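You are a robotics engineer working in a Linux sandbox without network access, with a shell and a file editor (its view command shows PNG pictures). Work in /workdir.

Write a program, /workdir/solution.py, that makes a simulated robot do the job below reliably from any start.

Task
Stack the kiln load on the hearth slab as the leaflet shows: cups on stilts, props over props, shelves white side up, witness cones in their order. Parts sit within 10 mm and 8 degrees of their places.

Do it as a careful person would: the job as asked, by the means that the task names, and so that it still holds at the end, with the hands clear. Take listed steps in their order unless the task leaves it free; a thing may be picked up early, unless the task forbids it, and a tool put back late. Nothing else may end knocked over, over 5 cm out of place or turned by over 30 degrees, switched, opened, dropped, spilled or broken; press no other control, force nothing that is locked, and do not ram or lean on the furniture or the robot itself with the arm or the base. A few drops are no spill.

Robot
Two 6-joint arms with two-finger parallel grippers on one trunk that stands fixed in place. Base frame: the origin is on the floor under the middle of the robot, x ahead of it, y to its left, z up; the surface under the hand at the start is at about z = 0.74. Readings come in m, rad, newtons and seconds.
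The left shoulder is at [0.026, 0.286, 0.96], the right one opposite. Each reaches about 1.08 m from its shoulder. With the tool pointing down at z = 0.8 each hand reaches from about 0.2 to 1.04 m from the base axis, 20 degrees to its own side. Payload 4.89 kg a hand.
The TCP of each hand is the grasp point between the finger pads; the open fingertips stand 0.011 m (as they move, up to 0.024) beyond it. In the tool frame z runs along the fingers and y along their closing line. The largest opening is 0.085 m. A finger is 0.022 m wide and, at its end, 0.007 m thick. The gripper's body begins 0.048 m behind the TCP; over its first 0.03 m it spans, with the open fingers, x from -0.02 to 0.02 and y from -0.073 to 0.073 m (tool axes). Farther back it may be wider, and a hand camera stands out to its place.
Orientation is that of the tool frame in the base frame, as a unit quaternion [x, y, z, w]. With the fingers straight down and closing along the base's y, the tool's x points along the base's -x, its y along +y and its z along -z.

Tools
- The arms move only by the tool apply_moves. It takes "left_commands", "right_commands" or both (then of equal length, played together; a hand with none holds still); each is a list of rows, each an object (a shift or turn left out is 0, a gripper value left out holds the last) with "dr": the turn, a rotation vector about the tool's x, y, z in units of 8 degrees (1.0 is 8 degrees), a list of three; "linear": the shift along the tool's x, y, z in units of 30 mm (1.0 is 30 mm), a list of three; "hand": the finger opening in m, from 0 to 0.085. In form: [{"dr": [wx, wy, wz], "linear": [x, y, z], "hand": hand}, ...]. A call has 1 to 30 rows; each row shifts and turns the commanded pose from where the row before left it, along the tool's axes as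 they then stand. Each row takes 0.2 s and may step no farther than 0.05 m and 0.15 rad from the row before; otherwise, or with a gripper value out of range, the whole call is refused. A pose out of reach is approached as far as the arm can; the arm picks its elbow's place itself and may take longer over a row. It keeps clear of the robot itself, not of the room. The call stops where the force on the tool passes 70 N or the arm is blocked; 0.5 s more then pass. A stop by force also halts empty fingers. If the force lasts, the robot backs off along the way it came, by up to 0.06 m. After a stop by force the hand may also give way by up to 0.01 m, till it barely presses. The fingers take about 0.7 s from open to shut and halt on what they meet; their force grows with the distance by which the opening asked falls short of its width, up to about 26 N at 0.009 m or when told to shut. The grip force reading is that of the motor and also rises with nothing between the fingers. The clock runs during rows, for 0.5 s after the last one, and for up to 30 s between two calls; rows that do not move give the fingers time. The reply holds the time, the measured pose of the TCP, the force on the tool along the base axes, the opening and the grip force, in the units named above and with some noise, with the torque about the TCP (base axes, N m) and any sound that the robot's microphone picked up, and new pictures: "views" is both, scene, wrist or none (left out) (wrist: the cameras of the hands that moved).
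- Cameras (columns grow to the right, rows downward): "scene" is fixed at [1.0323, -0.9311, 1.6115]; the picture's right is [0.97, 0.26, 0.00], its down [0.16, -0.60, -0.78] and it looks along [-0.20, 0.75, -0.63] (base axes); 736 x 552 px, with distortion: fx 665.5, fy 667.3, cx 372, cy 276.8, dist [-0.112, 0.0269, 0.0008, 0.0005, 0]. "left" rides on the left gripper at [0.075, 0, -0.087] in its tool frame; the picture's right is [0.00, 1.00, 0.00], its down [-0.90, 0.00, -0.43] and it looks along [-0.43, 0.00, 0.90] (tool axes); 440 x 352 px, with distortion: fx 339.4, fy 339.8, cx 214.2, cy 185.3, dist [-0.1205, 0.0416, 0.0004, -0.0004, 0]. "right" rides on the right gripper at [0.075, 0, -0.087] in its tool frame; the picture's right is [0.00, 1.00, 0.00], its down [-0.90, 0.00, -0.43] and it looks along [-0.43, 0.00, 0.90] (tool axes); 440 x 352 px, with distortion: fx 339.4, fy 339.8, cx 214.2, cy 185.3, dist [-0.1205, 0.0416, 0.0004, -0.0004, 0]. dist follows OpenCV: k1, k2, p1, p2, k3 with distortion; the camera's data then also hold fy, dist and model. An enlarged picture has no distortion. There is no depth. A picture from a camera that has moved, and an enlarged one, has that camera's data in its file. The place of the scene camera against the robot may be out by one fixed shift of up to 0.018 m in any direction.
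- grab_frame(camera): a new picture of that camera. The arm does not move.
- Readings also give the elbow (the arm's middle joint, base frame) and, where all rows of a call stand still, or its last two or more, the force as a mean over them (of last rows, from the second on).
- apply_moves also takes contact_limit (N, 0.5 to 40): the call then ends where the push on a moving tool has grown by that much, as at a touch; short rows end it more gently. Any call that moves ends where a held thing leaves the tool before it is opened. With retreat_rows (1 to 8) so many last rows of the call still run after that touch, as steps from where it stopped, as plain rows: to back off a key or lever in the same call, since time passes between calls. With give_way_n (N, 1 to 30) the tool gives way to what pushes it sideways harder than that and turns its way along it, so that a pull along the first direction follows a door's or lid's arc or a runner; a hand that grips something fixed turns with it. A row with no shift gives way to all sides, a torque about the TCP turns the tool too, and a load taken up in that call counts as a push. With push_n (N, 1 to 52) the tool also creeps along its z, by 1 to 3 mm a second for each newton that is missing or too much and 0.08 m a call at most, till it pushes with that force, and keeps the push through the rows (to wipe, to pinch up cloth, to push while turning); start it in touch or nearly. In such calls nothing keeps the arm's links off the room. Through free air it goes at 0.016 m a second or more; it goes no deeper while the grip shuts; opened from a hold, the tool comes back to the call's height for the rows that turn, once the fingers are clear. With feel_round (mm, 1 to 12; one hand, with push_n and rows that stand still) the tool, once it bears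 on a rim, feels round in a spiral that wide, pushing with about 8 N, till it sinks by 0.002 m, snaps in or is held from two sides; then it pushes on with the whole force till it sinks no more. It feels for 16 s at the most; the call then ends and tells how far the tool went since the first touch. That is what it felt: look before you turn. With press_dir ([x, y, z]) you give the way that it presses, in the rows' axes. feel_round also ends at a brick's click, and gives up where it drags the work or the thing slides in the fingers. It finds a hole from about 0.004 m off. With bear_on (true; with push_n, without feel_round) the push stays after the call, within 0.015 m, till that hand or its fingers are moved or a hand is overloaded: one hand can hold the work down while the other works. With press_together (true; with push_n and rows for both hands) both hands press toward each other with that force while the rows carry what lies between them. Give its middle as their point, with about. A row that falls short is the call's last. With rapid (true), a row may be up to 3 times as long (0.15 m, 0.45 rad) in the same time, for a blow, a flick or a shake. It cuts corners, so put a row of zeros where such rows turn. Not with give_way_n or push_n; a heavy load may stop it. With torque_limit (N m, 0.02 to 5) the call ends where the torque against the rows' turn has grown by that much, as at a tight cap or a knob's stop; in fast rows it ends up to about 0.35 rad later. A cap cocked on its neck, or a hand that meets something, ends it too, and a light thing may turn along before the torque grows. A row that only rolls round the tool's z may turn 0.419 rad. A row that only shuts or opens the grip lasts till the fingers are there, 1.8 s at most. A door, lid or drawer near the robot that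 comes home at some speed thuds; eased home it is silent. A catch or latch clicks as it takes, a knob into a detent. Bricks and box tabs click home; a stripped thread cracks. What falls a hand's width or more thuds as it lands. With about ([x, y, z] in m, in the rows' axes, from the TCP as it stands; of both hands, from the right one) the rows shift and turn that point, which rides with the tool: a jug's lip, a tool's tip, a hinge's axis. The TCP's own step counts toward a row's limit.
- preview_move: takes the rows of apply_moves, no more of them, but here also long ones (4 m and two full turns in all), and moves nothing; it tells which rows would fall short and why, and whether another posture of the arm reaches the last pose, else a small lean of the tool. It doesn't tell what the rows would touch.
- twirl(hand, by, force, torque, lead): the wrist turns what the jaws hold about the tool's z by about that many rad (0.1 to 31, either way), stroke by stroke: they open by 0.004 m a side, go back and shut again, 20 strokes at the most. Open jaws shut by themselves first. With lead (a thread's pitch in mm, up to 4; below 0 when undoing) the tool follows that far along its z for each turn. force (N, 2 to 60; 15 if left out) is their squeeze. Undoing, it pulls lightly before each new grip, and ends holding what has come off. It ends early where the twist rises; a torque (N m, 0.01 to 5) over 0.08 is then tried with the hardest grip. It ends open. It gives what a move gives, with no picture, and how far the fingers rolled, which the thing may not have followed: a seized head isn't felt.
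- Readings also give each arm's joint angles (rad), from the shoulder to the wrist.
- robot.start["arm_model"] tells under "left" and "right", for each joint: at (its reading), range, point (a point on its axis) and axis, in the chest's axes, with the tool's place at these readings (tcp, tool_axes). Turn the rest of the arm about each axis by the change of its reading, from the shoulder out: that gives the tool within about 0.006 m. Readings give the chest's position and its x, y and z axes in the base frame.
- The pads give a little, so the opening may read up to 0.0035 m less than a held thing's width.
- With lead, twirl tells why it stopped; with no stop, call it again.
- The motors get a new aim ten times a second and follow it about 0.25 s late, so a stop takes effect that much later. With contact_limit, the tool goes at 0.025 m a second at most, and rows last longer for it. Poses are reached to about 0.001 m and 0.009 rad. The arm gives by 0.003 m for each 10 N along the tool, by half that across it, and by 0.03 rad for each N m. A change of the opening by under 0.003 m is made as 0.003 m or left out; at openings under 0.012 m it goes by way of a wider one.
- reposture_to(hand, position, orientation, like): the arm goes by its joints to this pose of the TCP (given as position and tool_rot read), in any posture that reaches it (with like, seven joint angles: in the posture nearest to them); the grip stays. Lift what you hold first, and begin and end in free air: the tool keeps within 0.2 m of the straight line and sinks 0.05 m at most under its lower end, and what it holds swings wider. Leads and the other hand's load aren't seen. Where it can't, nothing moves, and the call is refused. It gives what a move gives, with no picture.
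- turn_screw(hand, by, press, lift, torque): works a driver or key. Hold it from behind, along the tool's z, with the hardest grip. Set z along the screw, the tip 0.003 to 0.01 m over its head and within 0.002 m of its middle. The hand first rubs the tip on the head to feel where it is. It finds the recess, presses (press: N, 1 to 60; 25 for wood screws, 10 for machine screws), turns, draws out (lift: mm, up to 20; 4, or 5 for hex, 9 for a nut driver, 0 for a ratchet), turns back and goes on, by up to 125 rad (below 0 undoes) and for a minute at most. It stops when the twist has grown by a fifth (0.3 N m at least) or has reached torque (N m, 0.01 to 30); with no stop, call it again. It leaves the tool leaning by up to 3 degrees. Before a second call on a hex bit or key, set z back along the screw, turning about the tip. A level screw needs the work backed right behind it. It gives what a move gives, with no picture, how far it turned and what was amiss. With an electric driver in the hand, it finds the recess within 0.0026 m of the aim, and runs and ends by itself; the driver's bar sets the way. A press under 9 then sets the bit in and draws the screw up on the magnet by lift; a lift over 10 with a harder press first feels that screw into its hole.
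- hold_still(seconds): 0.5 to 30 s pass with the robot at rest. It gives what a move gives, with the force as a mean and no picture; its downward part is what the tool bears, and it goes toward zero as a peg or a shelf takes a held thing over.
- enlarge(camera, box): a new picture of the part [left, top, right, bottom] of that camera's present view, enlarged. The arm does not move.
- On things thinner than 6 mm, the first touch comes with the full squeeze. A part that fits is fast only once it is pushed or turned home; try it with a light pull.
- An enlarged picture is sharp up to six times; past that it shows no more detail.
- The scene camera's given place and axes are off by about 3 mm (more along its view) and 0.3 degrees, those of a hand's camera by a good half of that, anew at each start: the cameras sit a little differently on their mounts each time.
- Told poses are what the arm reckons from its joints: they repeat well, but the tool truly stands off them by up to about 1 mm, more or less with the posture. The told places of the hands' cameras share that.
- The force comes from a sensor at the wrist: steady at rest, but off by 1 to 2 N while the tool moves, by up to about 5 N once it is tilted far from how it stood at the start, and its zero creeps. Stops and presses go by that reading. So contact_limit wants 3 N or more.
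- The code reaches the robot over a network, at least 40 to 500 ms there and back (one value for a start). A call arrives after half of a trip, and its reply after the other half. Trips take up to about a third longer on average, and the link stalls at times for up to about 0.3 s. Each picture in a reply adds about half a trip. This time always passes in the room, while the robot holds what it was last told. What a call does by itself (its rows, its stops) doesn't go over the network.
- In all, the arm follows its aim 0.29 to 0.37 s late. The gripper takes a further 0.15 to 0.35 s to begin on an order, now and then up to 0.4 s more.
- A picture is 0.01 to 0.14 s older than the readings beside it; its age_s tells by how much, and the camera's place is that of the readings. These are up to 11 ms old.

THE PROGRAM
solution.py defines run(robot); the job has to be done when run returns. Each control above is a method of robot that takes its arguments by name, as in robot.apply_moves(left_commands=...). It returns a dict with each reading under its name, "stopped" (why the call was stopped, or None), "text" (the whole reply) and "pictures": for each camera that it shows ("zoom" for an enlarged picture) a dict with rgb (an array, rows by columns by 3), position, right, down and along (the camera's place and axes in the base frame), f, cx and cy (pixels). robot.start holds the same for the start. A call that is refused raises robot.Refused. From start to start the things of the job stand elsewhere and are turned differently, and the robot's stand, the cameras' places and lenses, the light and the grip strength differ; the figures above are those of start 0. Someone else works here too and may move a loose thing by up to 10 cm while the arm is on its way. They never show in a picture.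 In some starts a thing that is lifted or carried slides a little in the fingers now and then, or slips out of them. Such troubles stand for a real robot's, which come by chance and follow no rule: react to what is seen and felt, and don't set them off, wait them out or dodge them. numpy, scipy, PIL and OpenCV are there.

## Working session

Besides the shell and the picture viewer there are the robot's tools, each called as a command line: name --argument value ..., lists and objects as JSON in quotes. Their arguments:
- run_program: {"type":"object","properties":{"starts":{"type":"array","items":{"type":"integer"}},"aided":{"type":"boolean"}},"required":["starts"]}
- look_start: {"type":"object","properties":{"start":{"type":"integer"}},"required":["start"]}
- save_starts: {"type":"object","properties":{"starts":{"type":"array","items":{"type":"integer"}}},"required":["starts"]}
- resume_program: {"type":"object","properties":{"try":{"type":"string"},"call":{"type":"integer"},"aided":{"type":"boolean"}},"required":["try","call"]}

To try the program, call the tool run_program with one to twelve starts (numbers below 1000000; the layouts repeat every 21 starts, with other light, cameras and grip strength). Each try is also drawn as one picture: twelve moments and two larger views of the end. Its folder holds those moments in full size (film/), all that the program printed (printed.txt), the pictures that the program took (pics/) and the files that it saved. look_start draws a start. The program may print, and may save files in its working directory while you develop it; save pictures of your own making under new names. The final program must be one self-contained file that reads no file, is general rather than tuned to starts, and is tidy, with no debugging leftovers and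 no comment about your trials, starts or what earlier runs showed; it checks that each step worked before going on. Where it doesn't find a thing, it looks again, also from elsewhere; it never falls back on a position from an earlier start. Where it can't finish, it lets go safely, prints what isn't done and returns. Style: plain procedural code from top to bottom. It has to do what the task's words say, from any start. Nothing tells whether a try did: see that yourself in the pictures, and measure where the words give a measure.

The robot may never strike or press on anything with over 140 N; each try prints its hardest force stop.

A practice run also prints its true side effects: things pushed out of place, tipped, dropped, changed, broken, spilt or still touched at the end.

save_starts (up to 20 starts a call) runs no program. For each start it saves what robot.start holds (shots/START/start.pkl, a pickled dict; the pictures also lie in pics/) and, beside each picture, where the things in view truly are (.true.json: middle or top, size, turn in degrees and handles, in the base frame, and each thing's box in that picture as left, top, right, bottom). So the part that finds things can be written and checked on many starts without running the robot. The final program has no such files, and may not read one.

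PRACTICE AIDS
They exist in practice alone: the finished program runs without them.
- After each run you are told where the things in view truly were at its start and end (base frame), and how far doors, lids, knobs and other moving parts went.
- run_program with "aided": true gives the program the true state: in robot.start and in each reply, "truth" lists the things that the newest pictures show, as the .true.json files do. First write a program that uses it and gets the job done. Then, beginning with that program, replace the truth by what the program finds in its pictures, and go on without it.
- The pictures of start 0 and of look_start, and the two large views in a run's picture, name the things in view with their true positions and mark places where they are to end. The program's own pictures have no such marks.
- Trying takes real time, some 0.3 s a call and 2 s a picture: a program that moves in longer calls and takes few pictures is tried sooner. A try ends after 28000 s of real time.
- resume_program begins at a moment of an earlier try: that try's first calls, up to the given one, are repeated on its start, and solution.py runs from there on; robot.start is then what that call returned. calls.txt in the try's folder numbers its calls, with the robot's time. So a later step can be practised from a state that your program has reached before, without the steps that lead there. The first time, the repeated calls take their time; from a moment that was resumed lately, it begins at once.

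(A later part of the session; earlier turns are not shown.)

```bash
cd /workdir && wc -l src/*.py && cat mk.sh res.sh && cat src/a_arm.py
```

```text
   319 src/a_arm.py
   418 src/b_sight.py
    63 src/c_world.py
   257 src/d_find.py
   292 src/e_plan.py
   205 src/f_look.py
   309 src/g_do.py
    66 src/z_base.py
    74 src/z_dev.py
    39 src/z_survey_test.py
    37 src/z_t.py
    40 src/z_t2.py
    27 src/z_t3.py
    28 src/z_t4.py
  2174 total
#!/bin/bash
cd /workdir; ./build.sh a_arm b_sight c_world d_find e_plan f_look g_do "$@"; python3 -c "import solution"
#!/bin/bash
# res.sh run call : builds a solution that resumes with the state logged at that call
cd /workdir; ./mk.sh z_dev; python3 - "$@" <<'P'
import sys,pickle,zlib,base64,glob
d=glob.glob('/workdir/runs/%s*'%sys.argv[1])[0]; L=pickle.load(open(d+'/log.pkl','rb')); st=L[min(int(sys.argv[2])+1,len(L)-1)]['state']
st.setdefault('unknown',[]); st.setdefault('lost',{}); st.setdefault('riders',{}); st.setdefault('shunned',{'left':[],'right':[]}); st.setdefault('lens',{}); st.setdefault('table end',0.141)
s=open('solution.py').read().replace('RESUME = None','RESUME = %r'%base64.b64encode(zlib.compress(pickle.dumps(st,2))).decode())
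open('solution.py','w').write(s); print(d,list(st['held']),len(st['places']))
P
from itertools import islice, product

import cv2
import numpy as np
from scipy.spatial.transform import Rotation

UP = np.array([0.0, 0.0, 1.0])
TABLE = 0.74
HANDS = ('right', 'left')

# Everything that the program knows while it runs.
state = {}
chance = np.random.default_rng(0)


# ---------------------------------------------------------------- geometry

def unit(v):
    v = np.asarray(v, float)
    return v / np.linalg.norm(v, axis=-1, keepdims=True)


def about(axis, angle):
    """Rotation matrices about the x, y or z axis (0, 1, 2)."""
    angle = np.asarray(angle, float)
    i, j = (axis + 1) % 3, (axis + 2) % 3
    R = np.zeros(angle.shape + (3, 3))
    R[..., axis, axis] = 1
    R[..., i, i] = R[..., j, j] = np.cos(angle)
    R[..., j, i], R[..., i, j] = np.sin(angle), -np.sin(angle)
    return R


def turn_vector(R):
    return Rotation.from_matrix(R).as_rotvec()


def turn_matrix(v):
    return Rotation.from_rotvec(v).as_matrix()


def heading(v):
    return np.arctan2(v[..., 1], v[..., 0])


def wrap(angle, period=2 * np.pi):
    return (angle + period / 2) % period - period / 2


def pointing(yaw, tilt=0.0):
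    """The tool with a level closing line, tilted from straight down toward the heading yaw."""
    return about(2, yaw) @ about(1, np.pi - np.asarray(tilt))


def carried(p, R, points):
    """Points of a frame (or of each of many frames) in the base frame."""
    return np.asarray(p)[..., None, :] + points @ np.swapaxes(R, -1, -2)


# ---------------------------------------------------------------- the arms

SHOULDER = np.array([0.06, -0.42, 0.96])
UPPER_ARM, FOREARM, SIDE_STEP, WRIST, HAND_LENGTH = 0.425, 0.392, 0.134, 0.100, 0.242
JOINT_RANGE = np.array([[-2.9, 2.9], [-1.6, 1.9], [0.2, 2.7], [-1.08, 4.68], [-2.88, 2.88], [-2.98, 2.98]])
CAMERA_PLACE = np.array([0.075, 0.0, -0.087])
CAMERA_LEAN = np.radians(25.4)
WIDEST = 0.085
FRAME, BORDER = np.array([440, 352]), 20


def mirror(hand):
    return np.array([1.0, 1.0 if hand == 'right' else -1.0, 1.0])


def inverse(hand, p, R, flipped=False):
    """Joint angles for tool poses, and whether each is in reach. The left arm mirrors the right."""
    m = mirror(hand)
    x, z = R[..., 0] * m, R[..., 2] * m
    w = p * m - HAND_LENGTH * z - SHOULDER
    pan = heading(w) - np.arcsin(np.clip(SIDE_STEP / np.hypot(w[..., 0], w[..., 1]), -1, 1))
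    x, z, w = (np.einsum('...ji,...j->...i', about(2, pan), v) for v in (x, z, w))
    side = np.where(flipped, -1.0, 1.0)
    bend = side * np.arccos(np.clip(z[..., 1], -1, 1))
    pitch = np.arctan2(-side * z[..., 0], -side * z[..., 2])
    c, s = np.cos(pitch), np.sin(pitch)
    roll = np.arctan2(np.sin(bend) * x[..., 1] + np.cos(bend) * (s * x[..., 0] + c * x[..., 2]),
                      s * x[..., 2] - c * x[..., 0])
    out, up = w[..., 0] - WRIST * c, w[..., 2] + WRIST * s
    elbow = np.arccos(np.clip((out ** 2 + up ** 2 - UPPER_ARM ** 2 - FOREARM ** 2)
                              / (2 * UPPER_ARM * FOREARM), -1, 1))
    lift = np.arctan2(out, up) - np.arctan2(FOREARM * np.sin(elbow), UPPER_ARM + FOREARM * np.cos(elbow))
    wrist = wrap(lift + elbow - pitch - 1.8) + 1.8
    q = np.stack([pan, lift, elbow, wrist, bend, roll], -1)
    in_range = ((q >= JOINT_RANGE[:, 0]) & (q <= JOINT_RANGE[:, 1])).all(-1)
    # Folded far back, the wrist would bring the fingers' linkage or the camera against the forearm.
    fold = np.minimum(2.88 - 0.32 * np.cos(side * roll - 1.15) ** 2, 2.38 + 0.45 * (side * roll + 0.72) ** 2)
    return q, in_range & (np.abs(bend) > 0.2) & (np.abs(bend) < fold)


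def forward(hand, q):
    """Tool position and axes for joint angles, and balls (centres, radii) that cover the arm."""
    q = np.asarray(q, float)
    pan = about(2, q[..., 0])
    upper = pan @ about(1, q[..., 1])
    fore = upper @ about(1, q[..., 2])
    wrist = fore @ about(1, -q[..., 3])
    R = wrist @ about(0, -q[..., 4]) @ about(1, q[..., 5]) @ np.array([[-1, 0, 0], [0, 0, 1], [0, 1, 0.0]])
    side = pan[..., 1]
    elbow = SHOULDER + UPPER_ARM * upper[..., 2]
    first = elbow + FOREARM * fore[..., 2]
    second = first + SIDE_STEP * side
    third = second + WRIST * wrist[..., 0]
    balls = [(elbow + d * side, 0.068) for d in (0.035, 0.09, 0.15)]
    balls += [(elbow + 0.138 * side - d * upper[..., 2], 0.06) for d in (0.1, 0.2)]
    balls += [(elbow + 0.007 * side + 0.03 * k * fore[..., 2], radius)
              for k, radius in enumerate([0.044, 0.05, 0.056, 0.061, 0.061] + [0.042] * 9, -1)]
    balls += [(elbow - 0.017 * side + d * fore[..., 2], 0.05) for d in (0.305, 0.335)]
    balls += [(first + d * side, 0.052) for d in (-0.025, 0.02, 0.07)]
    balls += [(second + d * wrist[..., 0], 0.05) for d in (-0.025, 0.015, 0.055)]
    m = mirror(hand)
    return ((third + HAND_LENGTH * R[..., 2]) * m, R * m[:, None] * m,
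            np.stack([b[0] for b in balls], -2) * m, np.array([b[1] for b in balls]))


def fingertip(width):
    """How far the fingertips stand beyond the TCP at this opening."""
    return np.sqrt(0.0575 ** 2 - (width / 2 - 0.0055) ** 2) - 0.033


def gripper_balls(width):
    """Balls (x, y, z, radius; tool frame) that cover the hand. The first 42 are the fingers' ends."""
    tip, half = fingertip(width), width / 2
    balls = []
    for s in (-1, 1):
        balls += [(x, s * (half + 0.0035), tip - d, 0.0035)
                  for x in (-0.0078, 0, 0.0078) for d in (0.0032, 0.011, 0.019, 0.027, 0.034)]
        balls += [(x, s * (half + 0.008), tip - d, 0.006) for x in (-0.004, 0.004) for d in (0.012, 0.022, 0.033)]
    for s in (-1, 1):
        inner, root = np.array([half + 0.008, tip - 0.045]), np.array([0.013, -0.0775])
        outer, crank = np.array([half + 0.024, tip - 0.051]), np.array([0.055 + 0.19 * half, -0.064 - 0.5 * half])
        for share in (0, 0.3, 0.6):
            y, z = inner + share * (root - inner)
            balls += [(x, s * y, z, 0.009) for x in (-0.011, 0.011)]
        for share in (0, 0.25, 0.5, 0.75, 1):
            y, z = outer + share * (crank - outer)
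            balls += [(x, s * y, z, 0.008) for x in (-0.006, 0.006)]
        balls += [(0, s * 0.01, -0.068, 0.022), (0, s * 0.027, -0.088, 0.023)]
        balls += [(-0.044, s * 0.01, z, 0.018) for z in (-0.093, -0.115)]
    balls += [(0, 0, z, 0.044) for z in (-0.12, -0.145, -0.175)]
    balls += [(0, 0, z, 0.049) for z in (-0.205, -0.24, -0.272)]
    balls += [(0.08, 0, -0.102, 0.027), (0.05, 0, -0.118, 0.014)]
    return np.array(balls)


# ---------------------------------------------------------------- keeping clear

def solid(centre, R, half, round_=False, margin=0.025):
    """A box, or a cylinder about its z, that the robot passes no nearer than the margin."""
    return {'centre': np.asarray(centre, float), 'R': R, 'half': np.asarray(half, float),
            'round': round_, 'margin': margin}


def distance(body, points):
    local = np.abs((points - body['centre']) @ body['R'])
    if body['round']:
        d = np.stack([np.hypot(local[..., 0], local[..., 1]), local[..., 2]], -1) - body['half'][1:]
    else:
        d = local - body['half']
    return np.sqrt((np.maximum(d, 0) ** 2).sum(-1)) + np.minimum(d.max(-1), 0)


def gaps(points, radii, bodies, enough=0.04):
    """For each set of balls, the smallest distance to each of the bodies (at most enough)."""
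    least = np.full(points.shape[:-2] + (len(bodies),), enough)
    sets = points.reshape(-1, *points.shape[-2:])
    low, high = sets.min(0), sets.max(0)
    middle, spread = (low + high) / 2, np.linalg.norm(high - low, axis=-1) / 2 + radii
    for k, body in enumerate(bodies):
        near = distance(body, middle) - spread < enough
        if near.any():
            least[..., k] = np.minimum(enough, (distance(body, points[..., near, :]) - radii[near]).min(-1))
    return least


def arm_balls(hand, q, tool):
    p, R, centres, radii = forward(hand, q)
    return np.concatenate([carried(p, R, tool[:, :3]), centres], -2), np.concatenate([tool[:, 3], radii])


def arm_gap(hand, q, tool, bodies):
    return gaps(*arm_balls(hand, q, tool), bodies).min(-1)


def other(hand):
    return HANDS[hand == HANDS[0]]


def other_arm(hand, q=None):
    """Coarse bodies for the arm that does not move."""
    ends = np.array([[0, y, z, 0.055] for y in (-0.035, 0.035) for z in (-0.02, -0.08)]
                    + [[0.05, 0, -0.1, 0.06]] + [[0, 0, z, 0.055] for z in (-0.15, -0.21, -0.27)])
    centres, radii = arm_balls(other(hand), joints(other(hand)) if q is None else q, ends)
    return [solid(c, np.eye(3), [r + 0.005] * 3, True) for c, r in zip(centres, radii)]


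def between(a, b, step=0.012):
    """Joint angles on the way from a to b, about a step of the hand apart."""
    travel = np.abs(b - a) @ [0.9, 0.9, 0.6, 0.3, 0.25, 0.12]
    return np.linspace(a, b, int(travel / step) + 2)


def shifted(hand, q, shift):
    p, R = forward(hand, q)[:2]
    return inverse(hand, p + shift, R, q[4] < 0)


def find_way(hand, start, goal, tool, bodies):
    """Joint angles to pass through: straight if that is free, else over the top or round.

    The way comes no nearer to a body than its margin, or than one of the way's ends already is.
    """
    ends = gaps(*arm_balls(hand, np.array([start, goal]), tool), bodies)
    if ends[1].min() <= 0:
        return None
    allowed = np.minimum([body['margin'] for body in bodies], ends.min(0) - 0.002)

    def free(a, b):
        return bool((gaps(*arm_balls(hand, between(a, b), tool), bodies) >= allowed).all())

    def detours(q):
        home = unit((SHOULDER * mirror(hand) - forward(hand, q)[0]) * [1, 1, 0])
        inward = mirror(hand) * [0, 1, 0]
        found = [(0.0, [])]
        for up, back, aside in ((0.03, 0, 0), (0.06, 0, 0), (0.1, 0, 0), (0.15, 0, 0), (0.22, 0, 0), (0.3, 0, 0),
                                (0.04, 0.05, 0), (0.1, 0.08, 0), (0, 0.1, 0), (0.03, 0.18, 0), (0.17, 0.15, 0),
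                                (0.25, 0.25, 0), (0, 0, 0.06), (0.05, 0, 0.06), (0.12, 0, 0.08), (0.1, 0.1, 0.1)):
            via, ok = shifted(hand, q, up * UP + back * home + aside * inward)
            if ok and np.abs(via - q).max() < 1.5 and free(q, via):
                found.append((up + back + aside, [via]))
        return found

    if free(start, goal):
        return [start, goal]
    outs, backs = detours(start), detours(goal)
    options = sorted(((a + b, [start] + out, back + [goal]) for a, out in outs for b, back in backs),
                     key=lambda option: option[0])
    for _, out, back in options[1:]:
        if free(out[-1], back[0]):
            return out + back
    for _ in range(300):
        _, out, back = options[chance.integers(len(options))]
        via = (out[-1] + back[0]) / 2 + chance.normal(0, 1, 6) * [0.2, 0.3, 0.3, 0.5, 0.3, 0.5]
        via = np.clip(via, JOINT_RANGE[:, 0], JOINT_RANGE[:, 1])
        if via[4] * goal[4] > 0.1 and free(out[-1], via) and free(via, back[0]):
            return out + [via] + back
    return None


# ---------------------------------------------------------------- moving

def noted(reply):
    state['reply'] = reply
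    return reply


def reading(hand, name):
    return np.array(state['reply'][hand + '_' + name])


def pose(hand):
    return reading(hand, 'position'), Rotation.from_quat(reading(hand, 'tool_rot')).as_matrix()


def joints(hand):
    return np.delete(reading(hand, 'joint angles'), 2)


def opening(hand):
    return float(np.clip(reading(hand, 'opening'), 0, WIDEST))


def rows_between(p, R, p1, R1, step=0.048, turn=0.145):
    w = turn_vector(R.T @ R1)
    n = int(max(np.linalg.norm(p1 - p) / step, np.linalg.norm(w) / turn)) + 1
    return [{'linear': list((R @ turn_matrix(w * i / n)).T @ (p1 - p) / n / 0.03),
             'dr': list(w / n / np.radians(8))} for i in range(n)]


def send(hand, rows, views=None, **options):
    """Plays the rows, in as many calls as it takes. A call that is stopped is the last."""
    for i in range(0, len(rows), 30):
        if views and i + 30 >= len(rows):
            options['views'] = views
        reply = noted(state['robot'].apply_moves(**{hand + '_commands': rows[i:i + 30]}, **options))
        if reply['stopped']:
            break
    return reply


def straight(hand, p, R=None, step=0.02, **options):
    now = pose(hand)
    return send(hand, rows_between(*now, p, now[1] if R is None else R, step), **options)


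def follow(hand, way, pace=1.0, width=None, **options):
    """Moves through the joint angles of a way, easing into each corner."""
    rows, (p, R) = [], pose(hand)
    for a, b in zip(way[:-1], way[1:]):
        points, axes = forward(hand, np.linspace(a, b, 21))[:2]
        length = 20 * np.linalg.norm(np.diff(points, axis=0), axis=1).max()
        turn = 20 * np.linalg.norm(turn_vector(np.swapaxes(axes[:-1], 1, 2) @ axes[1:]), axis=1).max()
        n = int(max(length / 0.044, turn / 0.135, np.abs(b - a).max() / 0.2) / pace) + 1
        shares = np.r_[0.35, np.arange(1, n), n - 0.35, n] / n if n > 1 else np.array([0.5, 1.0])
        for p1, R1 in zip(*forward(hand, a + shares[:, None] * (b - a))[:2]):
            rows += rows_between(p, R, p1, R1)
            p, R = p1, R1
    if width is not None:
        rows[0]['hand'] = width
    return send(hand, rows, **options)
```

```bash
cd /workdir && cat src/b_sight.py src/c_world.py
```

```text
# ---------------------------------------------------------------- shapes

def ring(radius, z, n=36, at=(0.0, 0.0)):
    """A regular polygon, anticlockwise from above, with a corner toward +y."""
    angle = np.pi / 2 + 2 * np.pi * np.arange(n) / n
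    return np.stack([at[0] + radius * np.cos(angle), at[1] + radius * np.sin(angle), np.full(n, z)], -1)


def oblong(x, y, z):
    return np.array([[x, y, z], [-x, y, z], [-x, -y, z], [x, -y, z]])


def shape(levels, marks=(), folds=0):
    """A convex body on z = 0, the outlines on its faces, and how many turns of it look alike (0: all)."""
    corners = np.concatenate(levels)
    height, radius = corners[:, 2].max(), np.hypot(corners[:, 0], corners[:, 1]).max()
    return {'corners': corners, 'marks': list(marks), 'folds': folds,
            'rough': np.concatenate([level[::max(1, len(level) // 12)] for level in (levels[0], levels[-1])]),
            'height': height, 'radius': radius, 'size': max(radius, height / 2)}


def block_shape(x, y, height, marks=(), folds=1):
    low, high = oblong(x, y, 0), oblong(x, y, height)
    faces = [high, low[::-1]] + [np.array([low[i - 1], low[i], high[i], high[i - 1]]) for i in range(4)]
    return shape([low, high], faces + list(marks), folds)


def prop_shape(height):
    return shape([ring(0.0122, 0), ring(0.013, 0.001), ring(0.013, height - 0.001), ring(0.0122, height)],
                 [ring(0.0126, height), ring(0.006, height), ring(0.0126, 0)[::-1], ring(0.006, 0)[::-1]])


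PROP_SPOTS = [(0.0, 0.0605), (-0.06, -0.06), (0.06, -0.06)]
STILT_SPOTS = [(-0.0435, 0.0075), (0.0435, 0.0075)]
SOCKETS = [(-0.027, 0.0), (0.0, 0.0), (0.027, 0.0)]
CONE_FOOT, CONE_TOP, SOCKET, SOCKET_DEPTH = 0.00924, 0.0048, 0.0103, 0.0095
PINS = ring(0.0136, 0.011, 3)
SHAPES = {
    'slab': block_shape(0.09, 0.09, 0.03, [ring(0.0146, 0.03, at=spot) for spot in PROP_SPOTS]),
    'stilt': shape([ring(0.017, 0), ring(0.017, 0.009)], [ring(0.017, 0.009)], 3),
    'cup': shape([ring(0.0205, 0), ring(0.0223, 0.005), ring(0.0237, 0.012), ring(0.0247, 0.025),
                  ring(0.0247, 0.0405), ring(0.0237, 0.042)], [ring(0.0214, 0.041)]),
    'tall prop': prop_shape(0.065),
    'short prop': prop_shape(0.05),
    'shelf': block_shape(0.08, 0.08, 0.009, folds=4),
    'holder': block_shape(0.043, 0.0135, 0.0125, [ring(SOCKET, 0.0125, 3, spot) for spot in SOCKETS]),
    'cone': shape([ring(CONE_FOOT, 0, 3), ring(CONE_FOOT, 0.0095, 3), ring(CONE_TOP, 0.0398, 3)],
                  [ring(CONE_TOP, 0.0398, 3)], 3),
    'dish': shape([ring(0.0226, 0), ring(0.0268, 0.006), ring(0.0285, 0.013), ring(0.0292, 0.0198),
                   ring(0.0282, 0.0213)], [ring(0.0258, 0.0203)]),
    'rack': block_shape(0.056, 0.0625, 0.044, folds=2),
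    'leaflet': block_shape(0.21, 0.15, 0.002),
}
RACK_SLOTS = [np.array([x, 0.0, 0.086]) for x in (-0.024, 0.024)]
SHAPES['rack']['pieces'] = [(block_shape(0.0045, 0.08, 0.001), 'sand', slot + 0.079 * UP) for slot in RACK_SLOTS]

# Hue (degrees), saturation and brightness, each from and to, once the table is made a plain grey of 1,
# and the usual hue and saturation.
COLOURS = {
    'terracotta': (8, 29, 0.25, 9, 0, 9, 23, 0.53), 'tan': (29, 44, 0.3, 9, 0, 9, 35, 0.42),
    'yellow': (42, 68, 0.3, 9, 0, 9, 49, 0.58), 'green': (80, 170, 0.14, 9, 0, 9, 130, 0.22),
    'blue': (195, 232, 0.25, 9, 0, 9, 216, 0.38), 'purple': (240, 295, 0.17, 9, 0, 9, 261, 0.44),
    'pink': (315, 367, 0.17, 9, 0, 9, 346, 0.38), 'cream': (22, 58, 0.11, 0.44, 1.1, 9, 37, 0.26),
    'sand': (22, 58, 0.2, 0.6, 1.15, 9, 37, 0.35), 'white': (0, 360, -9, 0.16, 1.2, 9, 0, 0),
    'paper': (0, 360, -9, 0.25, 1.2, 9, 0, 0), 'black': (0, 360, -9, 9, -9, 0.5, 0, 0),
    'grey': (0, 360, -9, 0.22, 0.45, 1.45, 0, 0),
}


# ---------------------------------------------------------------- pictures

def project(picture, points):
    local = (points - picture['eye']) @ picture['axes']
    return picture['f'] * local[..., :2] / np.maximum(local[..., 2:], 0.005) + picture['centre']


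def on_level(picture, pixels, z):
    """Where the rays through these pixels meet the height z."""
    flat = (np.asarray(pixels, float) - picture['centre']) / picture['f']
    rays = np.concatenate([flat, np.ones_like(flat[..., :1])], -1) @ picture['axes'].T
    return picture['eye'] + rays * ((z - picture['eye'][2]) / np.minimum(rays[..., 2], -1e-3))[..., None]


def sampled(image, pixels):
    count = pixels.size // 2
    flat = np.zeros((count // 256 + 1, 256, 2), np.float32)
    flat.reshape(-1, 2)[:count] = np.clip(pixels, -9999, 9999).reshape(-1, 2)
    values = cv2.remap(image, flat, None, cv2.INTER_LINEAR, borderMode=cv2.BORDER_CONSTANT)
    return values.reshape(-1, *image.shape[2:])[:count].reshape(pixels.shape[:-1] + image.shape[2:])


def paint(mask, picture, points, value, grow=0):
    """Fills the outline of a convex body."""
    hull = cv2.convexHull(np.round(np.clip(project(picture, points), -9999, 9999) * 8).astype(np.int32))
    cv2.fillConvexPoly(mask, hull, value, shift=3)
    if grow >= 1:
        cv2.polylines(mask, [hull], True, value, min(200, 2 * int(grow)), shift=3)


def paint_balls(mask, picture, centres, radii, value):
    depths = (centres - picture['eye']) @ picture['axes'][:, 2]
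    for pixel, radius, depth in zip(project(picture, centres), radii, depths):
        if depth > radius + 0.005 and np.abs(pixel).max() < 9999:
            cv2.circle(mask, (int(pixel[0]), int(pixel[1])), int(picture['f'] * radius / depth) + 1, value, -1)


def finger_ends(width):
    """The corners of the two fingers' ends (tool frame)."""
    tip = fingertip(width)
    side = [(0.0, tip), (0.0075, tip), (0.0135, tip - 0.008), (0.0135, tip - 0.04), (0.0, tip - 0.04)]
    return [np.array([[x, s * (width / 2 + y), z] for x in (-0.011, 0.011) for y, z in side]) for s in (-1, 1)]


def hide_robot(picture):
    for hand in HANDS:
        p, R = pose(hand)
        balls = gripper_balls(opening(hand))[42:]
        if hand == picture['camera']:
            balls = balls[balls[:, 2] > -0.066]
        else:
            paint_balls(picture['free'], picture, *forward(hand, joints(hand))[2:], 0)
        paint_balls(picture['free'], picture, carried(p, R, balls[:, :3]), balls[:, 3] + 0.002, 0)
        for corners in finger_ends(opening(hand)):
            points = carried(p, R, corners)
            depth = ((points - picture['eye']) @ picture['axes'][:, 2]).min()
            if depth > 0.02:
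                paint(picture['free'], picture, points, 0, 0.002 * picture['f'] / depth)


def table_colour(picture):
    """The colour of the bare table in a picture, or None where too little of it shows."""
    pixels = np.stack(np.mgrid[:picture['free'].shape[1]:4, :picture['free'].shape[0]:4], -1)
    points = on_level(picture, pixels, TABLE)
    rgb = sampled(picture['rgb'], pixels)
    bare = (sampled(picture['free'], pixels) > 0) & on_table(points) & (rgb.min(-1) > 0.6 * rgb.max(-1))
    rgb = rgb[bare & ~hidden(picture['eye'], points + 0.001 * UP, thing_bodies())]
    if len(rgb) < 300:
        return None
    grey = rgb.mean(1)
    return np.median(rgb[np.abs(grey / np.percentile(grey, 40) - 1) < 0.15], axis=0)


def remount(picture):
    """Corrects the told place of a picture's camera by what is known of its mount."""
    tool, mount = picture['tool'][1], state['mount'][picture['camera']]
    picture['eye'] = picture['told'][0] + tool @ mount[:3]
    picture['axes'] = turn_matrix(tool @ mount[3:]) @ picture['told'][1]


def prepared(raw, camera):
    """A picture without distortion, with the mask of what the robot itself leaves free."""
    rgb = raw['rgb'].astype(np.float32)
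    inside = np.ones(rgb.shape[:2], np.uint8)
    centre = np.array([raw['cx'], raw['cy']], float)
    whole = raw.get('dist') is not None and np.any(raw['dist'])
    if whole:
        lens = np.array([[raw['f'], 0, raw['cx']], [0, raw.get('fy', raw['f']), raw['cy']], [0, 0, 1]])
        centre += BORDER
        plain = np.array([[raw['f'], 0, centre[0]], [0, raw['f'], centre[1]], [0, 0, 1]])
        size = (rgb.shape[1] + 2 * BORDER, rgb.shape[0] + 2 * BORDER)
        maps = cv2.initUndistortRectifyMap(lens, np.array(raw['dist']), None, plain, size, cv2.CV_32FC1)
        rgb = np.clip(cv2.remap(rgb, *maps, cv2.INTER_CUBIC, borderMode=cv2.BORDER_REPLICATE), 0, 255)
        inside = cv2.remap(inside, *maps, cv2.INTER_NEAREST)
    picture = {'camera': camera, 'rgb': rgb, 'f': float(raw['f']), 'centre': centre, 'tool': pose(camera),
               'told': (np.array(raw['position']), np.array([raw['right'], raw['down'], raw['along']]).T),
               'inside': inside, 'free': inside.copy(), 'maps': {}}
    remount(picture)
    hide_robot(picture)
    grey = table_colour(picture) if whole else None
    if grey is not None:
        state['grey'][camera] = grey
    if whole:
        state['lens'][camera] = {key: picture[key] for key in ('eye', 'axes', 'f', 'centre', 'tool')}
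    smooth = cv2.GaussianBlur(rgb, (0, 0), 0.6)
    picture['plain'], picture['burnt'] = smooth / np.float32(state['grey'][camera]), smooth > 247
    log = np.log(rgb + 25)
    light = log.mean(-1, keepdims=True)
    picture['tones'] = cv2.GaussianBlur(np.concatenate([light, 1.5 * (log - light)], -1), (0, 0), 0.7)
    return picture


def shades(picture, colour):
    """Each pixel's hue, saturation and brightness. Burnt-out channels are guessed as if it had that colour."""
    plain = picture['plain'].copy()
    some = picture['burnt'].any(-1)
    seen, burnt = plain[some], picture['burnt'][some]
    usual = cv2.cvtColor(np.float32([[[*COLOURS[colour][6:], 1]]]), cv2.COLOR_HSV2RGB)[0]
    count = burnt.sum(1, keepdims=True)
    light = (seen * ~burnt).sum(1, keepdims=True) / ((usual * ~burnt).sum(1, keepdims=True) + 1e-9)
    guess = np.maximum(seen * (0.85 + 0.15 * count), np.where(light < 2.2, light * usual, 0))
    plain[some] = np.where(count == 3, 2.0, np.where(burnt, guess, seen))
    return np.moveaxis(cv2.cvtColor(plain, cv2.COLOR_RGB2HSV), -1, 0)


def colour_map(picture, colour):
    """How well each pixel has the colour, from 0 to 1."""
    if colour == 'print' and colour not in picture['maps']:
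        def closed(image, size):
            return cv2.morphologyEx(image, cv2.MORPH_CLOSE, np.ones((size, size), np.uint8))
        paper = colour_map(picture, 'paper')
        light = picture['tones'][..., 0]
        ink = np.clip((closed(light, 7) - light) / 0.06 - 0.5, 0, 1) * closed(paper, 15)
        ink = closed(np.clip(8 * cv2.blur(ink, (9, 9)) - 0.6, 0, 1), 41)
        ink = np.maximum(ink, cv2.dilate(ink, np.ones((13, 13), np.uint8)) * paper)
        picture['maps'][colour] = cv2.blur(ink, (9, 9))
    if colour not in picture['maps']:
        def band(x, low, high, soft):
            return np.clip(np.minimum(x - low, high - x) / soft + 0.5, 0, 1)
        first, last, dull, rich, dark, bright = COLOURS[colour][:6]
        hue, saturation, value = shades(picture, colour)
        found = band(saturation, dull, rich, 0.08) * band(value, dark, bright, 0.2)
        if last - first < 360:
            found *= band(wrap(hue - (first + last) / 2, 360), (first - last) / 2, (last - first) / 2, 4)
        picture['maps'][colour] = found.astype(np.float32)
    return picture['maps'][colour]


def hidden(eye, points, bodies):
    """Which points have one of the bodies, taken as a box, between them and the eye."""
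    covered = np.zeros(points.shape[:-1], bool)
    for body in bodies:
        start, rays = (eye - body['centre']) @ body['R'], (points - eye) @ body['R'] + 1e-9
        half = body['half'] * ([0.9, 0.9, 1] if body['round'] else 1)
        a, b = (-half - start) / rays, (half - start) / rays
        enter, leave = np.minimum(a, b).max(-1), np.maximum(a, b).min(-1)
        covered |= (enter < leave) & (enter < 0.99) & (leave > 0)
    return covered


# ---------------------------------------------------------------- finding shapes by their colour

COMPASS = ring(1, 0, 16)[:, :2]


def likeness(form, colour, p, R, picture, bodies, blur):
    """For poses of a shape: how much more of the colour lies within its outline than round it, and how much shows."""
    corners = carried(p, R, form['rough'])
    pixels = project(picture, corners)
    middle = pixels.mean(-2, keepdims=True)
    rim = np.take_along_axis(pixels, (pixels @ COMPASS.T).argmax(-2)[..., None], -2)
    sides, n = np.roll(rim, -1, -2) - rim, 3 if form['radius'] < 0.1 else 7
    spokes = np.concatenate([rim + share * sides for share in (np.arange(n) + 0.5) / n], -2) - middle
    lengths = np.tile(np.linalg.norm(sides, axis=-1), n) + 1e-3
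    normals = np.concatenate([sides] * n, -2)[..., ::-1] * [1, -1] / lengths[..., None]
    inner = middle + spokes * (1 - blur) - 0.7 * normals
    outer = middle + spokes * (1 + blur) + 2 * normals
    weights = lengths / lengths.sum(-1, keepdims=True) * sampled(picture['free'], inner)
    image = colour_map(picture, colour)
    around = np.where(sampled(picture['free'], outer) > 0, sampled(image, outer), 0.25)
    found = 0.65 * sampled(image, inner) + 0.35 * sampled(image, middle + spokes * 0.5) - 0.8 * around
    shown = weights.sum(-1)
    probes = (corners[..., ::max(1, corners.shape[-2] // 8), :] * 2 + corners.mean(-2, keepdims=True)) / 3
    return (found * weights).sum(-1) / (shown + 1e-6), shown * (1 - hidden(picture['eye'], probes, bodies).mean(-1))


def support(form, colour, p, R, pictures, bodies, blur=0.1):
    """The likeness over all the pictures that show the poses well, with that of any pieces that go with the shape."""
    total, weight = 0.0, 0.3
    for picture in pictures:
        found, shown = likeness(form, colour, p, R, picture, bodies, blur)
        total, weight = total + found * shown ** 3, weight + shown ** 3
    pieces = [support(piece, tint, p + R @ at, R, pictures, bodies, 6 * blur - 0.1)
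              for piece, tint, at in form.get('pieces', ())]
    return np.mean([total / weight] + pieces, axis=0)


def likeliest(form, colour, middles, R, freedom, pictures, bodies, most):
    """Improves guesses at a shape's middle and axes by trial, as far as they are free to shift and turn."""
    middle, size, tries = form['rough'].mean(0), form['size'], 16 * np.count_nonzero(freedom)
    for reach in (0.3, 0.25, 0.2, 0.15, 0.1, 0.07, 0.05, 0.03, 0.02, 0.0):
        scores = support(form, colour, middles - R @ middle, R, pictures, bodies, min(0.2, 0.03 + reach))
        best = []
        while len(best) < most + 40 * reach and scores.max() > -9:
            k = scores.argmax()
            best.append((middles[k], R[k], scores[k]))
            scores[np.linalg.norm(middles - middles[k], axis=1) < 0.4 * size + 0.007] = -9
        jolts = chance.normal(0, reach, (len(best) * tries, 6)) * freedom * chance.uniform(0, 1.3, (len(best) * tries, 6))
        jolts[::tries] = 0
        middles = np.repeat([guess[0] for guess in best], tries, axis=0) + size * jolts[:, :3]
        R = turn_matrix(jolts[:, 3:]) @ np.repeat([guess[1] for guess in best], tries, axis=0)
    return [(at - axes @ middle, axes) for at, axes, score in best if score > 0.1]


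def coloured(picture, colour):
    return np.argwhere(colour_map(picture, colour) * picture['free'] > 0.6)[:, ::-1]


def search(form, colour, pictures, bodies, most=6, lean=np.eye(3), turns=(-np.pi, np.pi)):
    """The likeliest poses of a shape that rests on the table, leaning like that."""
    heights = (form['rough'] @ lean.T)[:, 2]
    level = TABLE + heights.mean() - heights.min()
    spots = np.concatenate([on_level(picture, coloured(picture, colour), level)[:, :2] for picture in pictures])
    spots = np.unique(np.round(spots[on_table(spots)] / 0.005), axis=0) * 0.005
    if len(spots) == 0:
        return []
    count = min(6000, 6 * len(spots))
    middles = np.c_[chance.permutation(spots)[np.arange(count) % len(spots)], np.full(count, level)]
    R = about(2, chance.uniform(*turns, count)) @ lean
    return likeliest(form, colour, middles, R, [0.8, 0.8, 0, 0, 0, np.ptp(turns) / 3], pictures, bodies, most)


def search_anyhow(form, colour, pictures, bodies, most=5):
    """The likeliest poses of a shape that may lie anyhow, on the table or on other things."""
    spots = np.concatenate([on_level(picture, pixels, TABLE + height) for picture in pictures
                            for pixels in [chance.permutation(coloured(picture, colour))[:6000]]
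                            for height in np.arange(0.004, 0.2, 0.007)])
    spots = np.unique(np.round(spots[on_table(spots)] / 0.005), axis=0) * 0.005
    for body in bodies:
        spots = spots[distance(body, spots) > 0.002]
    if len(spots) == 0:
        return []
    total, views = 0.0, 0.6
    for picture in pictures:
        pixels, image = project(picture, spots), colour_map(picture, colour)
        reach = 1.3 * form['size'] * picture['f'] / np.linalg.norm(spots - picture['eye'], axis=1)
        around = sampled(image, pixels[:, None] + reach[:, None, None] * COMPASS[::2]).mean(1)
        shown = sampled(picture['free'], pixels) * ~hidden(picture['eye'], spots, bodies)
        total, views = total + shown * (sampled(image, pixels) - 0.6 * around), views + shown
    middles = np.repeat(spots[np.argsort(-total / views)[:600]], 16, axis=0)
    R = Rotation.from_quat(chance.normal(size=(len(middles), 4))).as_matrix()
    R[::8] = about(2, chance.uniform(-np.pi, np.pi, len(R) // 8))
    return likeliest(form, colour, middles, R, [0.6, 0.6, 0.6, 1.5, 1.5, 1.5], pictures, bodies, most)


# ---------------------------------------------------------------- fitting shapes to edges

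def edge_points(form, p, R, picture):
    """Points (the body's frame) on the edges that show, their normals in the picture, and which are outline."""
    corners = form['corners']
    pixels = project(picture, carried(p, R, corners))
    loops = [corners[cv2.convexHull(pixels.astype(np.float32), returnPoints=False)[:, 0]]]
    eye = (picture['eye'] - p) @ R
    loops += [loop for loop in form['marks']
              if unit(eye - loop[0]) @ unit(np.cross(loop[1] - loop[0], loop[2] - loop[1])) > 0.2]
    spacing = max(2.5, min(np.ptp(pixels, axis=0).max(), 440) / 40)
    points, normals, outer = [], [], []
    for k, loop in enumerate(loops):
        loop = np.concatenate([loop, loop[:1]])
        path = project(picture, carried(p, R, loop))
        steps = np.diff(path, axis=0)
        lengths = np.maximum(np.linalg.norm(steps, axis=1), 1e-6)
        run = np.r_[0, np.cumsum(lengths)]
        n = int(np.clip(run[-1] / spacing, 6, 600))
        along = (np.arange(n) + 0.5) * run[-1] / n
        i = np.searchsorted(run, along) - 1
        depths = np.maximum((carried(p, R, loop) - picture['eye']) @ picture['axes'][:, 2], 0.005)
        share = (along - run[i]) / lengths[i]
        share = share * depths[i] / (share * depths[i] + (1 - share) * depths[i + 1])
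        points.append(loop[i] + share[:, None] * (loop[i + 1] - loop[i]))
        turning = np.sign(np.sum(path[:-1, 0] * path[1:, 1] - path[1:, 0] * path[:-1, 1]))
        normals.append(turning * steps[i, ::-1] * [1, -1] / lengths[i, None])
        outer.append(np.full(n, k == 0))
    return np.concatenate(points), np.concatenate(normals), np.concatenate(outer)


def edge_offsets(picture, pixels, normals, spread, outer, colour):
    """How far along each normal the nearest clear edge lies, how clear it is (0 to 1), and which points show."""
    reach = int(2.5 * spread) + 2
    offsets = np.arange(-reach, reach + 1.0)
    lines = pixels[:, None] + offsets[:, None] * normals[:, None]
    tangents = normals[:, None, ::-1] * [1, -1]
    tones = sum(sampled(picture['tones'], lines + k * tangents) for k in (-1, 0, 1)) / 3
    free = sampled(picture['free'], lines)
    slope = np.linalg.norm(tones[:, 2:] - tones[:, :-2], axis=-1) / 2
    peak = (slope[:, 1:-1] >= slope[:, :-2]) & (slope[:, 1:-1] >= slope[:, 2:]) & (free[:, :-4] * free[:, 4:] > 0)
    clear = slope[:, 1:-1] ** 2 / (slope[:, 1:-1] ** 2 + 0.04 ** 2) * peak
    liked = clear * np.exp(-0.5 * (offsets[2:-2] / spread) ** 2)
    if colour in COLOURS:
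        has = sampled(colour_map(picture, colour), lines)
        liked *= np.where(outer[:, None], 0.15 + np.clip(has[:, :-4] - has[:, 4:], 0, 1), 1)
    i, j = np.arange(len(pixels)), liked.argmax(1)
    before, here, after = slope[i, j], slope[i, j + 1], slope[i, j + 2]
    found = offsets[j + 2] + np.clip(0.5 * (after - before) / (2 * here - before - after + 1e-9), -0.5, 0.5)
    return found, clear[i, j], free[:, reach - 2:reach + 3].min(1) > 0


def edge_errors(form, colour, p, R, picture, bodies, play):
    """For a shape that is off by about the play: points on its edges, how a shift of each changes its error
    in the picture, these errors, their weights, how well each point lies on an edge, and which points show."""
    points, normals, outer = edge_points(form, p, R, picture)
    points = carried(p, R, points)
    pixels = project(picture, points)
    depth = np.maximum((points - picture['eye']) @ picture['axes'][:, 2], 0.005)
    spread = np.clip(play * picture['f'] / np.median(depth), 1.2, 40)
    found, clear, shown = edge_offsets(picture, pixels, normals, spread, outer, colour)
    shown &= ~hidden(picture['eye'], points, bodies)
    lean = -np.sum(normals * (pixels - picture['centre']), axis=1)
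    push = np.c_[picture['f'] * normals, lean] @ picture['axes'].T / depth[:, None]
    weight = clear * shown / (1 + (found / spread) ** 2) ** 2 / spread ** 2 * min(1, 60 / (shown.sum() + 1))
    near = max(1.5, 0.0003 * picture['f'] / np.median(depth))
    return points, push, found, weight, clear * shown * np.exp(-0.5 * (found / near) ** 2), shown


NARROWING = np.array([1, 1, 0.7, 0.5, 0.35, 0.25, 0.15, 0.1, 0.05, 0.05])


def fit(form, colour, p, R, pictures, slack, bodies=(), play=0.003, frame=np.eye(3)):
    """Moves a shape, which is off by about the play, onto its edges in the pictures.

    slack: how far it may shift along, and turn about, the axes of the frame. Also gives the share of
    its visible edges that were found, and the largest share of its edges that a picture shows.
    """
    p0, R0 = p, R
    stiffness = 1 / np.maximum(slack, 1e-6) ** 2
    for blur in play * NARROWING:
        H = np.diag(stiffness)
        g = -stiffness * np.r_[(p - p0) @ frame, turn_vector(R @ R0.T) @ frame]
        good, seen, visible = 0.0, 0, 0.0
        for picture in pictures:
            points, push, found, weight, hits, shown = edge_errors(form, colour, p, R, picture, bodies, blur)
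            J = np.c_[push @ frame, np.cross(points - p, push) @ frame]
            H, g = H + J.T @ (J * weight[:, None]), g + J.T @ (found * weight)
            good, seen, visible = good + hits.sum(), seen + shown.sum(), max(visible, shown.mean())
        step = np.linalg.solve(H, g)
        p, R = p + frame @ step[:3], turn_matrix(frame @ step[3:]) @ R
    return p, R, good / max(seen, 1), visible


# ---------------------------------------------------------------- the room and the things in it

BENCH = about(2, -np.pi / 4)
LEAFLET_LEAN = about(0, np.radians(62))
ON_EDGE = about(1, np.pi / 2)
# The shape and the colour of each thing.
KINDS = {
    'leaflet': ('leaflet', 'print'), 'slab': ('slab', 'cream'), 'rack': ('rack', 'tan'),
    'first shelf': ('shelf', None), 'second shelf': ('shelf', None),
    'first stilt': ('stilt', 'white'), 'second stilt': ('stilt', 'white'),
    'blue cup': ('cup', 'blue'), 'green cup': ('cup', 'green'),
    'holder': ('holder', 'terracotta'), 'dish': ('dish', 'terracotta'),
    'first tall prop': ('tall prop', 'tan'), 'second tall prop': ('tall prop', 'tan'),
    'third tall prop': ('tall prop', 'tan'),
    'first short prop': ('short prop', 'black'), 'second short prop': ('short prop', 'black'),
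    'third short prop': ('short prop', 'black'),
    'yellow cone': ('cone', 'yellow'), 'pink cone': ('cone', 'pink'), 'purple cone': ('cone', 'purple'),
}


def kind(name):
    return KINDS[name][0]


def form_of(name):
    return SHAPES[kind(name)]


def on_table(points):
    """Which points lie over the part of the table that this job takes up."""
    local = points[..., :2] @ BENCH[:2, :2]
    return (np.abs(local - [0.6, 0.53]) < [0.48, 0.41]).all(-1)


def room():
    """The table, the wall, the shelving beside the left arm, and the robot's own trunk."""
    return [solid(BENCH @ [0.9, 0.53, TABLE - 0.1], BENCH, [0.78, 0.41, 0.1], margin=0.02),
            solid(BENCH @ [0.5, 1.06, 1.2], BENCH, [1.5, 0.1, 1.2]),
            solid(BENCH @ [state['table end'] - 0.653, 0.801, 1.0], BENCH, [0.5, 0.2, 1.0], margin=0.012),
            solid([-0.09, 0, 1.1], np.eye(3), [0.035, 0.035, 0.45], True),
            solid([-0.05, 0, 1.65], np.eye(3), [0.12, 0.13, 0.15]),
            solid([0.0, 0, 0.7], np.eye(3), [0.17, 0.53, 0.1])]


def body_of(name, p, R):
    form = form_of(name)
    half = np.abs(form['corners']).max(0) * [1, 1, 0.5]
    if form['folds'] in (0, 3):
        half[:2] = form['radius']
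    if kind(name) == 'stilt':
        half[2] += 0.002
    return dict(solid(p + R[:, 2] * half[2], R, half, form['folds'] in (0, 3), 0.02), name=name)


def thing_bodies(but=(), places=None):
    places = state['places'] if places is None else places
    return [body_of(name, *place) for name, place in places.items() if name not in but]


def obstacles(hand):
    return room() + other_arm(hand) + state['clutter'] + state['unknown'] + thing_bodies()
```

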